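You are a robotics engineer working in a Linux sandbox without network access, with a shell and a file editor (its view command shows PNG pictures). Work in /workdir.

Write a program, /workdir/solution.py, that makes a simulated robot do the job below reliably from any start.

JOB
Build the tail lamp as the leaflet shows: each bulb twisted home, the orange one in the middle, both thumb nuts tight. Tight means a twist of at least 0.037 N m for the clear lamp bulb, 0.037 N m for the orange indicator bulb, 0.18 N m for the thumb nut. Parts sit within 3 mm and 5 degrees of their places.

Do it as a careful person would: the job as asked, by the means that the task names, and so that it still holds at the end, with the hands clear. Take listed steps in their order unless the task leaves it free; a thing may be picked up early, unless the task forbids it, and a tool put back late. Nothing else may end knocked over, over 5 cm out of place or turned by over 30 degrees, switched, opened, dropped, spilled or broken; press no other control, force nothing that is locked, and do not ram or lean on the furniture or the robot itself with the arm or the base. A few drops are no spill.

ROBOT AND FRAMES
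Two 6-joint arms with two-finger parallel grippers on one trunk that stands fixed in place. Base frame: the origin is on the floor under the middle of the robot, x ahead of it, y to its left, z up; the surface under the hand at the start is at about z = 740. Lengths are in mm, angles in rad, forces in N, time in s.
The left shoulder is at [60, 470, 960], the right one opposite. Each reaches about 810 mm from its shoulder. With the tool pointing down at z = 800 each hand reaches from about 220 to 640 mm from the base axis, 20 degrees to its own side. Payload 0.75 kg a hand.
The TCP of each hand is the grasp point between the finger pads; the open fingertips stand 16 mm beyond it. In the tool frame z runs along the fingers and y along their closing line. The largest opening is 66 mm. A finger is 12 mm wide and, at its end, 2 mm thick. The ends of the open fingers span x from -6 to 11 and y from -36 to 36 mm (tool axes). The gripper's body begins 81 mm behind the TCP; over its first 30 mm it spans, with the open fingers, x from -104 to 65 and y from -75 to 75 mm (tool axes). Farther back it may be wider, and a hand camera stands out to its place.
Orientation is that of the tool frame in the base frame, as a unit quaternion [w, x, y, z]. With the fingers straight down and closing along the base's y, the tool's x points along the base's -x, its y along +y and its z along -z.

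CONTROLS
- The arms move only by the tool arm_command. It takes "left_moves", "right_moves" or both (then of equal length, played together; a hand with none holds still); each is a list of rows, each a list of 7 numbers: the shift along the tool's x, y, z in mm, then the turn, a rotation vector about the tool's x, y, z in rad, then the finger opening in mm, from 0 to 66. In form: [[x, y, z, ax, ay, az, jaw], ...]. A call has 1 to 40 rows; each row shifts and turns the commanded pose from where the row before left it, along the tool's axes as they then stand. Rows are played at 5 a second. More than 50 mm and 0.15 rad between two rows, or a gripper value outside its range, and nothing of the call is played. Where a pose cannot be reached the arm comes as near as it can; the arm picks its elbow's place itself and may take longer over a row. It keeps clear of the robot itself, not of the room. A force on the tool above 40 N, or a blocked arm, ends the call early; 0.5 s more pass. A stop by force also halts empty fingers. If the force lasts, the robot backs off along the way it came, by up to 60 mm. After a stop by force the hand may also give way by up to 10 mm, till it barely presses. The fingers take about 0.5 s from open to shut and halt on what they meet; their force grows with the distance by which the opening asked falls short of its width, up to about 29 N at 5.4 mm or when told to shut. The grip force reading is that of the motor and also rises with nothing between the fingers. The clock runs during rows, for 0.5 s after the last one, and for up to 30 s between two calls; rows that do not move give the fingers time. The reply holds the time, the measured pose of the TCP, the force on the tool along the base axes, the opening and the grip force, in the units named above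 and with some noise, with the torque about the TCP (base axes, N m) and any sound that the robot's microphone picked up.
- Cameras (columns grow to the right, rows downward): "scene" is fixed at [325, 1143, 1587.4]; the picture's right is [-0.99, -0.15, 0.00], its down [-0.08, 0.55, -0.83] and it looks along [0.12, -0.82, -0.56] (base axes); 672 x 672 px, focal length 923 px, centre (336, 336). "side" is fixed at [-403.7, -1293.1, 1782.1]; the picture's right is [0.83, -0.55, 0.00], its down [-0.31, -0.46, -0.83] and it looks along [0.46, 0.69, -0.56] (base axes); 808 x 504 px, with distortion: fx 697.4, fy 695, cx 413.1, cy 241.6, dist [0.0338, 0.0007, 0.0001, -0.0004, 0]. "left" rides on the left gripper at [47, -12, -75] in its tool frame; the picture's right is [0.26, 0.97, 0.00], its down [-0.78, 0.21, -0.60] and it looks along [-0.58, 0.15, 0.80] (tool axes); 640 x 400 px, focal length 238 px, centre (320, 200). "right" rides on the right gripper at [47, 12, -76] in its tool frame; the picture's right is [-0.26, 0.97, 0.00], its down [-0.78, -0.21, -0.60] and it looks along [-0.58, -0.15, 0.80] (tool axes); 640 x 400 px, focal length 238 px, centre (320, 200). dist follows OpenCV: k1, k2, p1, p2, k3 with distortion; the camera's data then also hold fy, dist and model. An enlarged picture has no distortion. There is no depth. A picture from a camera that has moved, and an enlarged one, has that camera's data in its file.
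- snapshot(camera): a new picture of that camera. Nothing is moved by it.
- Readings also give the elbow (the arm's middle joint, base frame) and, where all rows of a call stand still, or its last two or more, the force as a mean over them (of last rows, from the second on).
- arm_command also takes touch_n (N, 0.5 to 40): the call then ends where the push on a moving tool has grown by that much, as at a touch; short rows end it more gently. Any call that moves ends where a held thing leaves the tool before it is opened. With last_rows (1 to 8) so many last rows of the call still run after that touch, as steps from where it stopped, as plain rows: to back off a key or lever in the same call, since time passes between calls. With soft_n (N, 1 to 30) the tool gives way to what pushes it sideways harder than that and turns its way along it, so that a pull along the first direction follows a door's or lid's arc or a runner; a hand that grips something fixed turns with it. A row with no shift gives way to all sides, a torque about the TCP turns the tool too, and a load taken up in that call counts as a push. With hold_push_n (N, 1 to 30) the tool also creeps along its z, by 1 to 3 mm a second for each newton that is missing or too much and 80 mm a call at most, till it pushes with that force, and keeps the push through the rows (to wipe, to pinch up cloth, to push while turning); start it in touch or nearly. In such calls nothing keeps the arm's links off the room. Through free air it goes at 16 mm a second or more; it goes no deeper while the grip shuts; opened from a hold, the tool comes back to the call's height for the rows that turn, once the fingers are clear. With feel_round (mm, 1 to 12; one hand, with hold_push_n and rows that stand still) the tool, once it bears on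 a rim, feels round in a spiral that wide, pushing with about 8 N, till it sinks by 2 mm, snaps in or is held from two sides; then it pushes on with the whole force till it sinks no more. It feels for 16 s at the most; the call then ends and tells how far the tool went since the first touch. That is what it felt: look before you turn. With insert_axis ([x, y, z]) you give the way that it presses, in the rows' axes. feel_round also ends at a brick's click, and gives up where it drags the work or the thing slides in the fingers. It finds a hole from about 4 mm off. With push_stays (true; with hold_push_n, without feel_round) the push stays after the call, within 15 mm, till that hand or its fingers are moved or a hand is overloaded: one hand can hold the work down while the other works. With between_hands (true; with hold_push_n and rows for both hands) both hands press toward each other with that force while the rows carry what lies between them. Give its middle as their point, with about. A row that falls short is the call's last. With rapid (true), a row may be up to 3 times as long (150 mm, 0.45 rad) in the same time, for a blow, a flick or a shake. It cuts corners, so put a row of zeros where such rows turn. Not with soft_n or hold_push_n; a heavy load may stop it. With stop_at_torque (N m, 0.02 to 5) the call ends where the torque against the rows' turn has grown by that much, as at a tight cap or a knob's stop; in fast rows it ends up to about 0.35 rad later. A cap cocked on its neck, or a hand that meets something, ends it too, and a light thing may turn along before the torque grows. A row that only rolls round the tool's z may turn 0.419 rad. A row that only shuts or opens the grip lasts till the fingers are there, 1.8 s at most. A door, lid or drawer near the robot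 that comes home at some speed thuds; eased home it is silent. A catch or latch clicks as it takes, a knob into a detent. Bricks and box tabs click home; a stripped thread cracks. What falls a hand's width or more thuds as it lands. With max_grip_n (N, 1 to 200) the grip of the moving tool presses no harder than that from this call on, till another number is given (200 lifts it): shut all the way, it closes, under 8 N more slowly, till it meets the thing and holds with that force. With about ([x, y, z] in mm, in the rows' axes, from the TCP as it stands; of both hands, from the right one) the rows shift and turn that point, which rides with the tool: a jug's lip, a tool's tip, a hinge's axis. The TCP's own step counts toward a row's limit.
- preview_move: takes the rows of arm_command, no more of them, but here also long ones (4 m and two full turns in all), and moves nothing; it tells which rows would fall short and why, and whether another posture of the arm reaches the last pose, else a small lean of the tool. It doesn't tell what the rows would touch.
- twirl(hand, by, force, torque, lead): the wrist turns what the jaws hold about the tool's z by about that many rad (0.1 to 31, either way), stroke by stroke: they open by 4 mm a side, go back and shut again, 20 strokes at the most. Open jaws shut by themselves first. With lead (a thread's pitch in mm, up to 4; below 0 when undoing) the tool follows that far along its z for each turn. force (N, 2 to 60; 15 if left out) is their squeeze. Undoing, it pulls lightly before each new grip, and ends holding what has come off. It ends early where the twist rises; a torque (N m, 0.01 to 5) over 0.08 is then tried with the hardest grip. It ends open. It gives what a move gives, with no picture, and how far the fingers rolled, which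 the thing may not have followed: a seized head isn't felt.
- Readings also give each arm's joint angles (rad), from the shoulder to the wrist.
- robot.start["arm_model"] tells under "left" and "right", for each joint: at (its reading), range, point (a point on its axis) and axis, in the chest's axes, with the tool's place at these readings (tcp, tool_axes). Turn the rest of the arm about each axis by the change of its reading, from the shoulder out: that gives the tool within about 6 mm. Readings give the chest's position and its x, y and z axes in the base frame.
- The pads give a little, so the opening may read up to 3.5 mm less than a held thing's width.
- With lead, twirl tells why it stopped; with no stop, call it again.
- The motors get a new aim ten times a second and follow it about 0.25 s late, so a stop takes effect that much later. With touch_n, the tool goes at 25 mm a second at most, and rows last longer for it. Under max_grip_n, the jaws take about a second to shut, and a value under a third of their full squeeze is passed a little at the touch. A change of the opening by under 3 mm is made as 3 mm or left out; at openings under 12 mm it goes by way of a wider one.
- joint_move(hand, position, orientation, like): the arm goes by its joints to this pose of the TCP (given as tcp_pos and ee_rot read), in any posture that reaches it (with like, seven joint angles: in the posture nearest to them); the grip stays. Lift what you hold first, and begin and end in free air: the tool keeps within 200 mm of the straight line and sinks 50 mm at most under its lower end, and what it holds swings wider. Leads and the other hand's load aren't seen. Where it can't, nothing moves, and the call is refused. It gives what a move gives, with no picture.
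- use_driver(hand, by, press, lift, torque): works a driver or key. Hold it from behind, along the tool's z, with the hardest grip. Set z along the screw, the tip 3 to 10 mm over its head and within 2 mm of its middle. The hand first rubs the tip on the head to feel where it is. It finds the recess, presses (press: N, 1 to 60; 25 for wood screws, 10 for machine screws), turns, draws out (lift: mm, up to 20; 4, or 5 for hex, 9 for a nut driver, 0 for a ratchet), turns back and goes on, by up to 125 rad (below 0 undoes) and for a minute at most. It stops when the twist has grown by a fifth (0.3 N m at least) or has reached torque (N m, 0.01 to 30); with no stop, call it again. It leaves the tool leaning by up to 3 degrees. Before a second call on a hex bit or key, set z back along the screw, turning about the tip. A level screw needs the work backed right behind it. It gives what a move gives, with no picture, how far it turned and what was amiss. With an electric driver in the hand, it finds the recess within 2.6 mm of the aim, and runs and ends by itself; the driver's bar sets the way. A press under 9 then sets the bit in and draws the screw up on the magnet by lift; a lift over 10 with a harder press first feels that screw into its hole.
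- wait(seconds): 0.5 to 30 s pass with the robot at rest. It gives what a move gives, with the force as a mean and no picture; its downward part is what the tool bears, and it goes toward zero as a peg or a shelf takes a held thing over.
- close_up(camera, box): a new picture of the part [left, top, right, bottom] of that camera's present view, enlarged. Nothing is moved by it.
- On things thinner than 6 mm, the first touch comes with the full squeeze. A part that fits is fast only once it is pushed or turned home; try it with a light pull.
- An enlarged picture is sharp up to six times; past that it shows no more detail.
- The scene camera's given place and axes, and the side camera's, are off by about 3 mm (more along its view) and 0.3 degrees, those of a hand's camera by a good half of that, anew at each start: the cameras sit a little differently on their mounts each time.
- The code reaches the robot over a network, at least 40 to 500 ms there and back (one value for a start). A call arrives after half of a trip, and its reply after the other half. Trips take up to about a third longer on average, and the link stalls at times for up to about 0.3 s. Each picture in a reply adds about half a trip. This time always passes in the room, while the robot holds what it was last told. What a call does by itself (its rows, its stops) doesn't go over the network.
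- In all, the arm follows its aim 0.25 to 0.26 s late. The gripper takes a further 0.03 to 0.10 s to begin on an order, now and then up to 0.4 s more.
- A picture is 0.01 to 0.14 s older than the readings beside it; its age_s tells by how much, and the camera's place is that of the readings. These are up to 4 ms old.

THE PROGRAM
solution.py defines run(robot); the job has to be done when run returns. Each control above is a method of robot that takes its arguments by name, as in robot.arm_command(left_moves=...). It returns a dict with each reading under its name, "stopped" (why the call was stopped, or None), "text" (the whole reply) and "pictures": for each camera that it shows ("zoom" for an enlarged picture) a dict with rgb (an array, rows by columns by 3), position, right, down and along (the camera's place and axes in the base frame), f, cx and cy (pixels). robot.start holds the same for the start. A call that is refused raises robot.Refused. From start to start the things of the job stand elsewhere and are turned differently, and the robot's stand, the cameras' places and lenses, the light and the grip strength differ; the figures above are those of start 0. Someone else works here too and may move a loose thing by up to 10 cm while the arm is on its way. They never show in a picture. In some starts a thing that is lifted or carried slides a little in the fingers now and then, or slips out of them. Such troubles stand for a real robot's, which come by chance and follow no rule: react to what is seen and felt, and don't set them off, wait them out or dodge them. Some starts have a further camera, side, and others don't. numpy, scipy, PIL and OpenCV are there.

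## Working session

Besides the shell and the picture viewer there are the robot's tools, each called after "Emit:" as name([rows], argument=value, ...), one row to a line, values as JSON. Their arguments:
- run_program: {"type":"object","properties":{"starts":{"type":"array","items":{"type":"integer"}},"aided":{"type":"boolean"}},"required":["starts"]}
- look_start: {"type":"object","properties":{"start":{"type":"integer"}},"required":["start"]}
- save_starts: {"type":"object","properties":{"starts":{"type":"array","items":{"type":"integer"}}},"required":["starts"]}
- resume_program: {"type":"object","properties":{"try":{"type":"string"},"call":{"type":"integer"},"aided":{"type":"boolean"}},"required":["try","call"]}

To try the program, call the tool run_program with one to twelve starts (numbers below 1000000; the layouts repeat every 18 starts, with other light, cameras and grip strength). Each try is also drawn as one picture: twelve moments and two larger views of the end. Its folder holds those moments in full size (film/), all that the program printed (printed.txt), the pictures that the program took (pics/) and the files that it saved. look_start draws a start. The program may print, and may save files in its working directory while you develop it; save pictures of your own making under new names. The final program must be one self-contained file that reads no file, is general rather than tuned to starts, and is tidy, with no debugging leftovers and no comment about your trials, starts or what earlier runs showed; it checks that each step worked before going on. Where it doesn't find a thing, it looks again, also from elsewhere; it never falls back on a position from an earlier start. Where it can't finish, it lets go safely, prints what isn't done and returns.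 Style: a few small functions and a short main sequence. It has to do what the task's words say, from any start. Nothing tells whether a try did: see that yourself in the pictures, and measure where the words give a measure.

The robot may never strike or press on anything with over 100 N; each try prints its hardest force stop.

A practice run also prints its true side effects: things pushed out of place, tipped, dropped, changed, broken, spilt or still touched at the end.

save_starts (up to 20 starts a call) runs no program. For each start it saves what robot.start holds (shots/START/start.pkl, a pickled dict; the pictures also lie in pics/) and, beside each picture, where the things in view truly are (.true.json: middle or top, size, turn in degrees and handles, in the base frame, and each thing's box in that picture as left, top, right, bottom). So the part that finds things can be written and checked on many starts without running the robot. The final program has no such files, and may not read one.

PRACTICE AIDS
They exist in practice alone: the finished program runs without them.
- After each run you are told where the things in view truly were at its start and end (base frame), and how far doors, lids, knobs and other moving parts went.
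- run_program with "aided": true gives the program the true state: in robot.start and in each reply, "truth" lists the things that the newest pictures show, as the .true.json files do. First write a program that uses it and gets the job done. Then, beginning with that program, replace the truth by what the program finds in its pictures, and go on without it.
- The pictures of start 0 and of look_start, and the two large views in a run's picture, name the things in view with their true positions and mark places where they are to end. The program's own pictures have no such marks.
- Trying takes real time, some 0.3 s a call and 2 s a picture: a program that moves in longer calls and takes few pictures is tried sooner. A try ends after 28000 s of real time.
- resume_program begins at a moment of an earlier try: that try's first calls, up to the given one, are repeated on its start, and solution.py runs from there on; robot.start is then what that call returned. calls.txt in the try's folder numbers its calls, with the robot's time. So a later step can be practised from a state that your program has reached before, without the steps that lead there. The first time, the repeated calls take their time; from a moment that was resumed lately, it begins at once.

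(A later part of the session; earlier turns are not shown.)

```bash
cd /workdir && cat src/d_arm.py src/e_plan.py
```

```text
# ---------------------------------------------------------------- the arms

UPPER_ARM, FOREARM, HAND = 305.85, 300.0, 199.8
OPEN = 66.0

# From the shoulder to the TCP: the part of a twist that each link moves along, its nominal
# length, the joint that turns it, and how far the real arm may differ.
LINKS = [(0, 0, None, 8), (1, 0, None, 8), (2, 0, None, 5), (3, 0, None, .005), (4, 0, None, .005),
         (5, 0, 0, .03), (0, 0, None, 1.5), (4, 0, 1, .01), (2, UPPER_ARM, None, 1.5),
         (3, 0, None, .002), (5, 0, None, .002), (4, 0, 2, .01), (2, FOREARM, None, 1.5),
         (1, 0, None, 1), (5, 0, 3, .07), (0, 0, None, .5), (4, 0, 4, .05), (1, 0, None, .5),
         (3, 0, None, .002), (5, 0, 5, .07), (2, HAND, None, .2)]
DOUBT = np.r_[[link[3] for link in LINKS], 1.5, 1.5, 2.5, .003, .003, .003]
JOINT_LINKS = [i for i, link in enumerate(LINKS) if link[2] is not None]
JOINT_LOW = np.array([-2.6, -1.5, 0.22, -2.0, 0.25, -2.9])
JOINT_HIGH = np.array([2.6, 1.39, 2.8, 2.0, 2.1, 2.9])
FRICTION_LAG = np.array([.006, .014, .007, .0025, .002, .007])
FEELING = np.r_[np.zeros((4, 2)), circle(1.3, sides=7)]  # side steps for a part that stalls on its way down


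def chain(shoulder, joints, errors):
    """The TCP's pose, and the pose of each link on the way to it."""
    T, links = shift(*shoulder), []
    for (part, length, joint, _), error in zip(LINKS, errors):
        amount = length + error + (0 if joint is None else joints[joint])
        T = T @ (shift(*np.eye(3)[part] * amount) if part < 3 else turn(np.eye(3)[part - 3] * amount))
        links.append(T)
    return T, links


def link_twists(links, T):
    """How the pose T, in its own axes, moves with each link."""
    local = inverse(T) @ np.array(links)
    part = np.array([link[0] for link in LINKS])
    axis = local[np.arange(len(links)), :3, part % 3]
    turning = (part >= 3)[:, None]
    return np.c_[np.where(turning, np.cross(local[:, :3, 3], axis), axis), axis * turning].T


def damped_solve(J, miss, weights, damping):
    J = J * np.array(weights)[:, None]
    return np.linalg.solve(J.T @ J + damping ** 2 * np.eye(J.shape[1]), J.T @ (miss * weights))


def nominal_joints(shoulder, T):
    """Joint angles for one pose or many, elbow up; a pose that is too far gives a straight elbow."""
    wrist = T[..., :3, 3] - HAND * T[..., :3, 2] - shoulder
    far = np.clip(np.linalg.norm(wrist, axis=-1), 20, UPPER_ARM + FOREARM - 0.01)
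    upper = (np.arccos(unit(wrist)[..., 2])
             - np.arccos((UPPER_ARM ** 2 + far ** 2 - FOREARM ** 2) / (2 * UPPER_ARM * far)))
    elbow = np.arccos((far ** 2 - UPPER_ARM ** 2 - FOREARM ** 2) / (2 * UPPER_ARM * FOREARM))
    level, pitch = unit(wrist * (1, 1, 0)), (upper + elbow)[..., None]
    side, ahead = np.cross(Z, level), level * np.sin(pitch) + Z * np.cos(pitch)
    M = np.stack([np.cross(side, ahead), side, ahead], -2) @ T[..., :3, :3]
    return np.stack([np.arctan2(wrist[..., 1], wrist[..., 0]), upper, elbow, np.arctan2(M[..., 1, 2], M[..., 0, 2]),
                     np.arccos(np.clip(M[..., 2, 2], -1, 1)), np.arctan2(M[..., 2, 1], -M[..., 2, 0])], -1)


def finger(jaw, side):
    """Points along the edges of one finger, in the tool frame."""
    sections = ((-4, 9, 16, 2), (-7, 12, 8, 5), (-11, 15, -2, 10), (-15, 18, -13, 15), (-19, 21, -25, 21),
                (-25, 27, -40, 27), (-29, 27, -55, 27))
    return np.array([[x, side * (jaw / 2 + y), z] for *xs, z, thick in sections for x in xs for y in (0, thick)])


GRIPPER_BODY = np.r_[lattice((-21, -76, -98), (21, 76, -70), 28), lattice((-119, -24, -135), (-85, 24, -92), 48),
                     lattice((-85, -24, -135), (-25, 24, -100), 48), lattice((42, -24, -92), (63, 24, -68), 24),
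                     lattice((-28, -28, -215), (28, 28, -150), 65)]
JAW_ROOM = lattice((-16, -55, -54), (22, 55, -13), 42)  # what the robot keeps clear of its stand, at any opening


class Arm:
    """One arm. Its methods take and give true poses; `errors` links them to the readings."""

    def __init__(self, robot, side):
        self.robot, self.side = robot, side
        self.outward = 1 if side == "left" else -1
        self.shoulder = np.add(robot.start["chest position"], robot.start["arm_model"][side]["point"][1])
        self.errors = np.zeros(len(DOUBT))
        self.jaw, self.load, self.in_hand = OPEN, None, np.eye(4)
        self.lag = self.trail = np.zeros(6)
        self.note(robot.start, halted=True)
        self.mount = inverse(self.reading) @ stated_camera(robot.start["pictures"][side])

    def note(self, reply, halted):
        """Takes in new readings, and keeps track of how far friction holds each joint back."""
        w, x, y, z = reply[self.side + "_ee_rot"]
        self.reading = pose(Rotation.from_quat([x, y, z, w]).as_matrix(), reply[self.side + "_tcp_pos"])
        self.width, self.reply = reply[self.side + "_width"], reply
        self.push, self.torque = reply[self.side + "_force"][2], reply[self.side + "_moment"][2]
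        if self.load:
            self.load.pose = self.tcp @ self.in_hand
        if halted:
            self.aim = self.reading
        trail = nominal_joints(self.shoulder, self.aim) - nominal_joints(self.shoulder, self.reading)
        self.lag, self.trail = np.clip(self.lag + trail - self.trail, -FRICTION_LAG, FRICTION_LAG), trail

    @property
    def tcp(self):
        return chain(self.shoulder, nominal_joints(self.shoulder, self.reading), self.errors)[0]

    @property
    def eye(self):
        """The hand camera's true pose in the tool frame."""
        return self.mount @ twist(self.errors[-6:])

    def as_read(self, T):
        """The reading at which the TCP is truly at T."""
        joints = self.joints(T)
        for _ in range(3):
            there, links = chain(self.shoulder, joints, self.errors)
            joints = joints + damped_solve(link_twists(links, there)[:, JOINT_LINKS], untwist(inverse(there) @ T),
                                           [1, 1, 1, 100, 100, 100], 12)
        return chain(self.shoulder, joints, 0 * self.errors)[0]

    def joints(self, poses):
        """Nearly the joint readings at true poses."""
        return nominal_joints(self.shoulder + self.errors[:3], poses) - self.errors[JOINT_LINKS]

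    def strain(self, poses):
        """A cost that grows toward the joints' limits and is infinite beyond them."""
        joints = self.joints(poses)
        room = np.minimum(joints - JOINT_LOW, JOINT_HIGH - joints)
        return np.where(room > 0, 3 * np.exp(-np.abs(room) / 0.2), np.inf).sum(-1)

    def bulk(self, jaw=None, loaded=True):
        """Points on the gripper and on what it holds, in the tool frame."""
        jaw = max(self.jaw, self.width) if jaw is None else jaw
        load = [apply(self.in_hand, self.load.kind.points)] if self.load and loaded else []
        return np.concatenate([finger(jaw, -1), finger(jaw, 1), GRIPPER_BODY, *load])

    def rows_to(self, aim, step):
        """Rows that take the commanded pose straight to a new one."""
        move, self.aim = untwist(inverse(self.aim) @ aim), aim
        count = int(max(np.linalg.norm(move[:3]) / step, np.linalg.norm(move[3:]) / 0.14)) + 1
        move /= count
        return [[*map(float, move[:3] @ turn(move[3:] * i)[:3, :3]), *map(float, move[3:]), float(self.jaw)]
                for i in range(count)]

    def take(self, part, in_hand):
        self.load, self.in_hand, part.lifted = part, in_hand, True

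    def unload(self):
        part, self.load, self.in_hand = self.load, None, np.eye(4)
        return part

    def miss(self, T):
        """The shift and turn that take the load, or else the TCP, to where it is with the tool at T."""
        now, wanted = self.tcp @ self.in_hand, T @ self.in_hand
        return np.r_[wanted[:3, 3] - now[:3, 3], untwist(wanted @ inverse(now))[3:]]

    def corrected_aim(self, miss, fine=1.0):
        """The commanded pose that makes up for a miss. Shifts under `fine` go to the wrist, which sticks least."""
        now, links = chain(self.shoulder, nominal_joints(self.shoulder, self.reading), self.errors)
        J = link_twists(links, shift(*(now @ self.in_hand)[:3, 3]))[:, JOINT_LINKS]
        step = damped_solve(J, miss, [1, 1, 1, 100, 100, 100], 20)
        step[:3] *= np.abs(step[:3]) * np.linalg.norm(J[:3, :3], axis=0) > fine
        step[3:] = damped_solve(J[:, 3:], miss - J[:, :3] @ step[:3], [1, 1, 0.2, 20, 20, 60], 5)
        way = np.clip(step / 0.003, -1, 1)
        take_up = np.maximum((0.7 * FRICTION_LAG * way - self.lag) * np.sign(way), 0) * way
        joints = nominal_joints(self.shoulder, self.aim) + 0.85 * step + take_up - 0.5 * self.lag * (step == 0)
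        return chain(self.shoulder, joints, 0 * self.errors)[0]

    def look(self, at=None, zoom=1.0):
        """A view from the hand camera, enlarged round a point, with the fingers masked."""
        if zoom == 1:
            picture = self.robot.snapshot(camera=self.side)["pictures"][self.side]
        else:
            whole = View(self.robot.start["pictures"][self.side], self.tcp @ self.eye)
            picture = enlarged(self.robot, self.side, whole, at, zoom)
        self.reading = stated_camera(picture) @ inverse(self.mount)
        view = View(picture, self.tcp @ self.eye)
        for side in (-1, 1):
            view.hide(apply(self.tcp, finger(self.width, side)), int(4 * zoom))
        return view


def enlarged(robot, camera, whole, at, zoom):
    size = np.array(whole.free.shape[::-1])
    half = size / zoom / 2
    middle = np.clip(whole.project(at), half, size - half)
    box = [int(round(v)) for v in (*(middle - half), *(middle + half))]
    return robot.close_up(camera=camera, box=box)["pictures"]["zoom"]


def drive(arm, aims, step=25.0, rest=2, **options):
    """Takes an arm through commanded poses; it is trouble if it is stopped or loses its load."""
    rows = [row for aim in aims for row in arm.rows_to(aim, step)] + [[0, 0, 0, 0, 0, 0, float(arm.jaw)]] * rest
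    for first in range(0, len(rows), 40):
        reply = arm.robot.arm_command(**{arm.side + "_moves": rows[first:first + 40]}, **options)
        arm.note(reply, halted=reply["stopped"])
        if arm.load and (arm.width < arm.load.kind.width / 3 or "left the tool" in str(reply["stopped"])):
            raise Trouble(f"the {arm.unload().name} slipped out of the fingers")
        if reply["stopped"]:
            raise Trouble(reply["stopped"])


def set_jaw(arm, jaw, **options):
    arm.jaw = jaw
    drive(arm, [], **options)


def glide(arm, T):
    """Moves straight to a nearby pose, first taking up the slack that friction leaves in each joint."""
    now, aim, goal = (nominal_joints(arm.shoulder, P) for P in (arm.reading, arm.aim, arm.as_read(T)))
    way = np.clip((goal - now) / 0.01, -1, 1)
    taut = aim + 0.8 * FRICTION_LAG * way - arm.lag * np.abs(way)
    drive(arm, [chain(arm.shoulder, joints, 0 * arm.errors)[0] for joints in (taut, taut + goal - now)], 10)


def rise(arm, height):
    glide(arm, shift(0, 0, height) @ arm.tcp)


def relax(arm):
    """Aims the joints where they are, so that the hand does not creep on."""
    drive(arm, [chain(arm.shoulder, nominal_joints(arm.shoulder, arm.aim) - arm.lag, 0 * arm.errors)[0]], rest=0)


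def settle(arm, T, across=1.0, height=1.5):
    """Corrects what friction and sag leave, until the hand is this near the pose T."""
    for _ in range(20):
        miss = arm.miss(T)
        errors = [np.hypot(*miss[:2]) / across, miss[2] / height, np.hypot(*miss[3:5]) / 0.025, miss[5] * 60 / across]
        if np.abs(errors).max() < 1 or arm.push > 22:
            break
        drive(arm, [arm.corrected_aim(np.clip(miss, -6, 6))])
    if np.abs(errors).max() > 3:
        raise Trouble(f"the {arm.side} hand stays {np.linalg.norm(miss[:3]):.0f} mm off its aim")


def descend(arm, T, across=1.0, up=Z):
    """Lines the hand up over the pose T and takes it straight down there."""
    over = shift(*up / up[2] * max(-arm.miss(T)[2], 0)) @ T
    glide(arm, over)
    settle(arm, over, 2, 9)
    glide(arm, shift(*2 * up) @ T)
    settle(arm, T, across)


def lower(arm, T):
    """Goes down toward the pose T in small steps, feeling about where it stalls. Tells how far above T it ends."""
    above, stalls = -arm.miss(T)[2], 0
    while above > 0.5 and stalls < (len(FEELING) if above > 2.5 else 4) and arm.push < 22:
        miss = arm.miss(shift(*FEELING[stalls], 0) @ T)
        drive(arm, [arm.corrected_aim(np.maximum(miss, [-9, -9, -3 if arm.push < 8 else -0.5, -1, -1, -1]))])
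        now = -arm.miss(T)[2]
        above, stalls = min(now, above), stalls + 1 if now > above - 0.7 else 0
    return above


def shove(arm, T, ways):
    """Edges the hand by its wrist to the pose T or past it; along each of the ways it ends as far on as it has been."""
    for _ in range(10):
        drive(arm, [arm.corrected_aim(np.clip(arm.miss(T), -2, 2), fine=np.inf)])
        short = ways @ arm.miss(T)[:3]
        if short.max() < 0.4:
            break
        T = shift(*np.maximum(-short, 0) @ ways) @ T


# ---------------------------------------------------------------- the bench and the ways across it

CELL = 2.0
MAP_LOW, MAP_CELLS = np.array([-200.0, -900.0]), np.array([600, 900])
STAND_FRONT, STAND_TOP = 175.0, 833.0


class Heights:
    """The height of the robot's stand, the table and the parts on it, each part widened by a margin."""

    def __init__(self, parts, margin):
        self.map = np.full(MAP_CELLS, TABLE, np.float32)
        solids = [apply(part.pose, box) for part in parts for box in part.kind.boxes]
        for solid in sorted(solids, key=lambda points: points[:, 2].max()):
            cells = np.round((solid[:, :2] - MAP_LOW) / CELL).astype(np.int32)
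            cv2.fillConvexPoly(self.map, cv2.convexHull(cells[:, ::-1].copy()), solid[:, 2].max())
        size = 2 * round(margin / CELL) + 1
        self.map = cv2.dilate(self.map, cv2.getStructuringElement(cv2.MORPH_ELLIPSE, (size, size)))
        self.map[:int((STAND_FRONT + 5 - MAP_LOW[0]) / CELL)] = STAND_TOP

    def at(self, points):
        cells = np.clip((points[..., :2] - MAP_LOW) / CELL + 0.5, 0, MAP_CELLS - 1).astype(int)
        return self.map[cells[..., 0], cells[..., 1]]

    def headroom(self, poses, points):
        """How far the points, placed at each pose, could sink before one of them touches."""
        placed = spread(poses, points)
        return (placed[..., 2] - self.at(placed)).min(-1)


class Bench:
    """The arms, the parts, the housing's first site, and from where to where ahead the bench is known to be free."""

    def __init__(self, robot):
        self.robot, self.arms, self.parts = robot, [Arm(robot, "left"), Arm(robot, "right")], kit()
        self.housing, self.heading, self.busy = self.parts[0], Y, set(self.arms)
        self.site, self.front, self.back = None, 400.0, 570.0
        self.chance, self.variety = np.random.default_rng(0), 0.0

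    def all(self, kind):
        return [part for part in self.parts if part.kind is kind]

    def known(self):
        return [part for part in self.parts if part.pose is not None]

    def missing(self):
        return [part for part in self.parts if part.pose is None and not part.seated]

    def heights(self, margin, without=None):
        ignored = [without, *(arm.load for arm in self.arms)]
        return Heights([part for part in self.known() if part not in ignored], margin)

    def move_lamp(self, T):
        """Notes the housing's pose, whichever end of it T has first, and with it those of the parts in it."""
        self.housing.pose = T if T[:3, 0] @ self.heading > 0 else T @ turn(Z * np.pi)
        for part in self.parts:
            if part.seated:
                part.pose = self.housing.pose @ part.home

    def nearest_arm(self, point):
        return min(self.arms, key=lambda arm: np.linalg.norm(point - arm.shoulder))

    def other(self, arm):
        return self.arms[1 - self.arms.index(arm)]


def route(arm, goal):
    """Poses from the hand to a goal: turning as the joints would, along a straight line where that can be done."""
    start, end = (nominal_joints(arm.shoulder, T) for T in (arm.reading, arm.as_read(goal)))
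    count = int(np.max(np.abs(end - start) * [2.4, 2, 1.5, 1.2, 1.2, 1]) / 0.12) + 2
    curved = np.array([chain(arm.shoulder, q, arm.errors)[0] for q in np.linspace(start, end, count)])
    straight = curved.copy()
    straight[:, :3, 3] = np.linspace(curved[0, :3, 3], curved[-1, :3, 3], count)
    return straight if np.isfinite(arm.strain(straight[1:-1])).all() else curved


def lift(bench, arm, poses, headroom=20.0):
    """How far each tool pose has to be raised to leave that headroom over all that is near."""
    heights = bench.heights(20)
    if not arm.load:
        heights.map = np.maximum(heights.map, TABLE + LENS_TOP)
    room = np.minimum(heights.headroom(poses, arm.bulk()), Heights([], 0).headroom(poses, JAW_ROOM))
    return np.maximum(headroom - room, 0)


def travel(bench, arm, goal, headroom=20.0):
    """Takes the hand up, over whatever is in its way, and down to a goal or as near as leaves that headroom."""
    path, spare = route(arm, goal), 12 + (arm.load.kind.radius / 15 if arm.load else 0)
    need = lift(bench, arm, path, headroom + spare)
    need = np.minimum(np.maximum.accumulate(need), np.maximum.accumulate(need[::-1])[::-1])
    apart = np.abs(np.subtract.outer(*[np.arange(len(need))] * 2))
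    end = shift(0, 0, max(need[-1] - spare, 0)) @ path[-1]
    path[:, 2, 3] += np.max(need - 8 * np.maximum(apart - 2, 0), axis=1)
    bench.busy.add(arm)
    if path[0, 2, 3] > arm.tcp[2, 3] + 8:
        drive(arm, [arm.as_read(path[0])])
    drive(arm, map(arm.as_read, [*path, end]), 25 if arm.load else 45)


def park(bench, arm):
    """Takes the hand up and out to its own side, clear of the work."""
    if arm in bench.busy:
        travel(bench, arm, flat(330, arm.outward * 600, arm.outward * 0.4, 260) @ DOWN, 40)
        bench.busy.remove(arm)


def withdraw(bench):
    for arm in bench.arms:
        park(bench, arm)


def take_turn(bench, arm):
    """Gets the other arm out of this one's way."""
    park(bench, bench.other(arm))
    return arm


class Effort:
    """Rates tool poses for an arm: steep leans, joint limits and nearness to things are bad, touching is ruled out.

    The bench's variety adds some chance, so that a second try differs from the first.
    """

    def __init__(self, bench, without=None, overlap=2.0, margin=2.0):
        self.close, self.near = bench.heights(margin, without), bench.heights(8, without)
        self.bench, self.overlap = bench, overlap

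    def __call__(self, arm, poses, jaw):
        upright = -poses[..., 2, 2]
        cost = np.maximum(arm.strain(poses), arm.strain(shift(0, 0, 60) @ poses))
        cost += 4 * (1 - upright) + 12 * np.maximum(0.62 - upright, 0)
        within = np.isfinite(cost)
        poses, bulk = poses[within], arm.bulk(jaw, loaded=False)
        x, _, z = spread(poses, np.r_[GRIPPER_BODY, JAW_ROOM]).T
        to_stand = np.maximum(x - STAND_FRONT, z - STAND_TOP).min(0)
        to_back = (self.bench.back - x + (z - TABLE) / 2).min(0)
        touching = np.min([self.close.headroom(poses, bulk), to_stand - 9, to_back], 0) < -self.overlap
        cost[within] += (np.where(touching, np.inf, 0) + 3 * (self.near.headroom(poses, bulk) < -2)
                         + np.maximum(20 - to_stand, 0) / 4 + np.maximum(40 - to_back, 0) / 20)
        return cost + self.bench.variety * self.bench.chance.random(cost.shape)


def viewpoints(arm, target, distances, slants):
    """Tool poses from which the hand camera has the target in the clear part of its picture."""
    aimed = swing(arm.eye[:3, :3] @ unit(np.array([0, -0.42, 1])), Z) @ shift(*-arm.eye[:3, 3])
    tilts = [side @ turn(Y * slant * DEG) for slant in slants for side in yaws(12 if slant else 1)]
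    return np.concatenate([shift(*target) @ tilt @ yaws(12) @ DOWN @ shift(0, 0, -distance) @ aimed
                           for distance in distances for tilt in tilts])


def behind_stand(eyes, points):
    """Tells for each eye and point whether the robot's stand is between them."""
    (eye_x, _, eye_z), (x, _, z) = ((p - (STAND_FRONT, 0, STAND_TOP)).T for p in (eyes, points))
    return (eye_x < 0)[:, None] & (np.outer(eye_x, z) > np.outer(eye_z, x))


def look_at(bench, arm, points, distance, zoom=1.0, unlike=()):
    """A view of some points from as nearly above as the hand goes, and from another side than some earlier views."""
    target = np.mean(points, 0)
    poses = viewpoints(arm, target, (distance, 1.7 * distance), (0, 15, 30, 45, 60))
    take_turn(bench, arm).jaw = OPEN
    poses[:, 2, 3] += lift(bench, arm, poses)
    rays, local = (poses @ arm.eye)[:, :3, 3] - target, spread(np.linalg.inv(poses @ arm.eye), np.array(points))
    cut_off = np.any(np.abs(local[..., :2] / local[..., 2:] + (0, 0.35)) > (1.3, 0.45), axis=-1).mean(1)
    hidden = behind_stand(rays + target, np.array(points)).mean(1)
    moved = np.abs(arm.joints(poses) - arm.joints(arm.tcp))[:, 3:].sum(1)
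    slant, far = np.arccos(unit(rays)[:, 2].clip(max=1)), np.linalg.norm(rays, axis=1) / distance
    cost = Effort(bench)(arm, poses, OPEN) + 7 * slant + 12 * far + 15 * cut_off + 60 * hidden + moved / 2
    for view in unlike:
        cost += 20 * (unit(rays) @ unit(view.camera[:3, 3] - target) > np.cos(35 * DEG))
    if not np.isfinite(cost.min()):
        raise Trouble(f"no hand camera can be taken near {np.round(target)}")
    travel(bench, arm, poses[cost.argmin()])
    return arm.look(target, zoom)


def opening(kind):
    return min(kind.width + 14, OPEN)


def pick_costs(bench, effort, kind, T):
    """The effort of each arm, hold and side for taking or putting a part at a pose."""
    poses = T @ kind.sides @ kind.holds[:, None]
    askew = np.abs(kind.holds[:, 2, 1:2])
    return np.stack([effort(arm, poses, opening(kind)) + 10 * askew for arm in bench.arms])


def seat_costs(bench, effort, kind, seats):
    """The effort of each arm and hold for putting a part at each of its seats."""
    return np.stack([effort(arm, seats @ kind.holds[:, None], kind.width + 5) for arm in bench.arms])


def free_spots(bench, part, rests):
    """Poses on the table, among the other parts, where a part can be put down in one of some rests."""
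    heights, found = bench.heights(22, part), []
    grid = itertools.product(np.arange(bench.front + 30, bench.back - 20, 35), np.arange(-280, 281, 35))
    places = np.concatenate([flat(x, y, 0) @ yaws(12) for x, y in grid])
    for rest in rests:
        spots = bench.chance.permutation(places) @ rest
        ahead = spread(spots, part.kind.points)[..., 0]
        on_table = (ahead.min(-1) > bench.front) & (ahead.max(-1) < bench.back + 20)
        found.append(spots[on_table & (heights.headroom(spots, part.kind.points) > -6)][:180])
    return np.concatenate(found)


def plan(bench, part, seats):
    """Chooses the arm, the side and the hold to take a part with, if there are any.

    Where no single grip gets it to one of its seats, it also gives a spot to put it down on the way.
    """
    effort, kind, spot = Effort(bench, part), part.kind, None
    here, seated = pick_costs(bench, effort, kind, part.pose), seat_costs(bench, effort, kind, seats).min(-1)
    total = here + seated[..., None]
    if total.min() > 9 and len(spots := free_spots(bench, part, kind.rests[:3 if tilt_of(part.pose) > 0.3 else 1])):
        there = np.array([pick_costs(bench, effort, kind, T).min(-1) for T in spots])
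        remaining = np.array([gap(T, seats[0]) for T in spots])
        way = np.array([gap(part.pose, T) for T in spots]) + remaining - gap(part.pose, seats[0])
        onward = np.minimum((there + seated).min((1, 2)), 30 + remaining / 20 + 10 * tilt_of(spots))
        relay = (here.min(-1) + there).min((1, 2)) + onward + way / 100 + 4
        if relay.min() < total.min():
            spot, total = spots[relay.argmin()], here + there[relay.argmin()][..., None]
    arm, hold, side = np.unravel_index(total.argmin(), total.shape)
    return (bench.arms[arm], kind.sides[side], kind.holds[hold], spot) if np.isfinite(total.min()) else None


PINCHES = grips([shift(x, 0, 4 + abs(tilt) / 4) @ turn(X * tilt * DEG) for x in (0, -5, 5) for tilt in (0, -16, 16)])


def pinches(bench, part):
    """The ways to get the fingers round a part from any side, as (effort, arm, tool pose, opening)."""
    effort, corners = Effort(bench, part, overlap=4, margin=0), apply(part.pose, part.kind.shape.corners)
    for arm, side in itertools.product(bench.arms, yaws(36)):
        low, high = np.percentile(corners @ side[:3, :3], (0, 100), axis=0)
        jaw, poses = high[1] - low[1] + 9, side @ shift(*(low + high) / 2) @ PINCHES
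        costs = effort(arm, poses, jaw) + np.linalg.norm((PINCHES @ PAD)[:, :3, 3], axis=1)
        yield from ((cost, arm, T, jaw) for cost, T in zip(costs, poses) if cost < np.inf and jaw < OPEN)
```

```bash
cd /workdir && cat tmp/lg.sh; cat runs/052_start682780/printed.txt; tmp/lg.sh 052_682780 2150 2600 | cut -c1-190 | head -150
```

```text
#!/bin/bash
awk -v a=$2 -v b=$3 '$1>=a && $1<=b' /workdir/runs/${1/_/_start}/log.txt | grep -v -E "${4:-settle|track q0.[89]|grip }" | sed -e 's/  */ /g' -e 's/\[ /[/g' | cut -c1-170
516 mount the clear bulb: the housing is not seen where it should be
1626 mount the clear lens: the clear lens does not sit in its place
1806 mount the bezel: TEST DROP at [482.9  18.2 834.8]
1980 mount the nut: TEST DROP at [ 316.2 -375.2  780.9]
2264 tighten the nut: the nut is not seen where it should be
2417 tighten the nut: the nut is not seen where it should be
2570 tighten the nut: the nut is not seen where it should be
2799 mount the nut: TEST DROP at [292.6 -41.7 770.7]
 2157 lower 7x [-0.4 0.4 -1. -0.1 -0.2 0.2] Fz -0.7 q [0.5 1. 1.3 0.9 1.1 0.9]
 2167 track q0.53 n31 d [-0.4 -0.8 -0. 0. -0. -0.3] true [421. 16. 763.] y93 t0 #134
 2190 sits nut q0.92 n153 at [426.4 -112.7 777.8] d [-0.3 0.3 -0.1 1.4 0.7 0. ] true [429. -110. 786.] y-85 t0 #136
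 2190 home True [-0.8 -0.2 -0.3] t2
 2192 == 12 tighten the nut (call 1201) 227MB
 2192 range right [0.8 1. 1.1 -0. 1. -2.7] 5.4 lean 0.0
 2214 centred nut q0.82 n68 at [427.6 -112.4 775.8] d [0.1 -0.3 5.2 0.1 -0. -93.5] true [429. -110. 786.] y-85 t0 #137
 2236 centred nut q0.85 n73 at [426.8 -112.3 777. ] d [-0.7 0.1 1.2 0. -0. 0.2] true [429. -110. 786.] y-85 t0 #138
 2264 stroke 8 15 6 9 10 -6 | 17(w25.9 g32.6) -6 [-5.2 -2.3 -0.9]
 2264 centred nut q0.26 n23 at [427. -112. 778.] d [0.1 0.3 1. 0. 0. -0.4] true [433. -110. 785.] y-35 t0 #139
 2264 !! tighten the nut: the nut is not seen where it should be
 2292 track q0.78 n137 d [0.2 -2.1 -0.1 0. 0.1 0.9] true [423. 16. 763.] y95 t0 #140
 2292 range right [0.8 1. 1.1 -0. 1.1 -2.7] 5.4 lean 0.0
 2313 centred nut q0.82 n68 at [432.1 -111.8 774.6] d [0.2 -0.5 4. 0.1 -0.1 -95.1] true [433. -110. 785.] y-35 t0 #141
 2332 centred nut q0.85 n71 at [431. -111.9 775.8] d [-1. -0.1 1.2 -0. 0. 1.5] true [433. -110. 785.] y-35 t0 #142
 2360 stroke 12 4 8 10 13 -13 | 13(w25.8 g32.8) -9 [-2.1 -3.3 1.3]
 2360 centred nut q0.83 n62 at [433.4 -111.5 775. ] d [2.4 0.3 -0.9 0. 0. 0.7] true [436. -109. 784.] y49 t0 #143
 2389 stroke | 7(w25.8 g33.0) -12 [3.3 -0.1 -0.6]
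 2389 centred nut q0.85 n69 at [430. -111.9 774.3] d [-3.4 -0.3 -0.6 0. -0. -0.1] true [432. -110. 783.] y103 t0 #144
 2417 stroke | 11(w26.1 g33.5) -12 [-4.9 -1.9 -0.1]
 2417 centred nut q0.28 n26 at [431.2 -110.9 774.3] d [1.2 1.1 -0.1 -0. 0. -1.1] true [438. -109. 782.] y149 t0 #145
 2417 !! tighten the nut: the nut is not seen where it should be
 2445 track q0.76 n136 d [0.7 -1.2 -0.1 0. 0. 1.3] true [425. 17. 763.] y96 t0 #146
 2445 range right [0.8 1. 1.1 -0. 1.1 -2.7] 5.4 lean 0.0
 2468 centred nut q0.77 n66 at [436. -110.7 772.5] d [0.2 -0.3 2. 0.1 -0.1 -95.1] true [438. -108. 782.] y150 t0 #147
 2490 centred nut q0.88 n74 at [435.8 -110.5 772.9] d [-0.2 0.1 0.4 0. -0. -0.3] true [438. -108. 782.] y150 t0 #148
 2518 stroke 6 9 7 5 7 -7 | 17(w25.8 g32.3) -4 [-2.2 -4. -0.5]
 2518 centred nut q0.82 n61 at [437.7 -110.3 772.3] d [1.9 0.2 -0.6 0. 0. -0.1] true [440. -108. 781.] y-145 t0 #149
 2544 stroke | 12(w26.8 g33.0) -12 [4.1 2.3 -0.1]
 2544 centred nut q0.86 n75 at [433.8 -110.8 771.4] d [-3.9 -0.5 -0.9 -0. -0. -0.9] true [436. -109. 780.] y-94 t0 #150
 2570 stroke | 9(w25.8 g33.0) -6 [-4.3 -3.5 -0.2]
 2570 centred nut q0.29 n23 at [434.5 -110.2 772.3] d [0.7 0.6 0.9 0. 0. 0.9] true [440. -108. 779.] y5 t0 #151
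 2570 !! tighten the nut: the nut is not seen where it should be
 2598 track q0.76 n134 d [0.7 -0.3 -0.1 0. 0.1 1. ] true [425. 18. 763.] y97 t0 #152
 2598 range right [0.8 1. 1. -0. 1.1 -2.7] 5.4 lean 0.0
```

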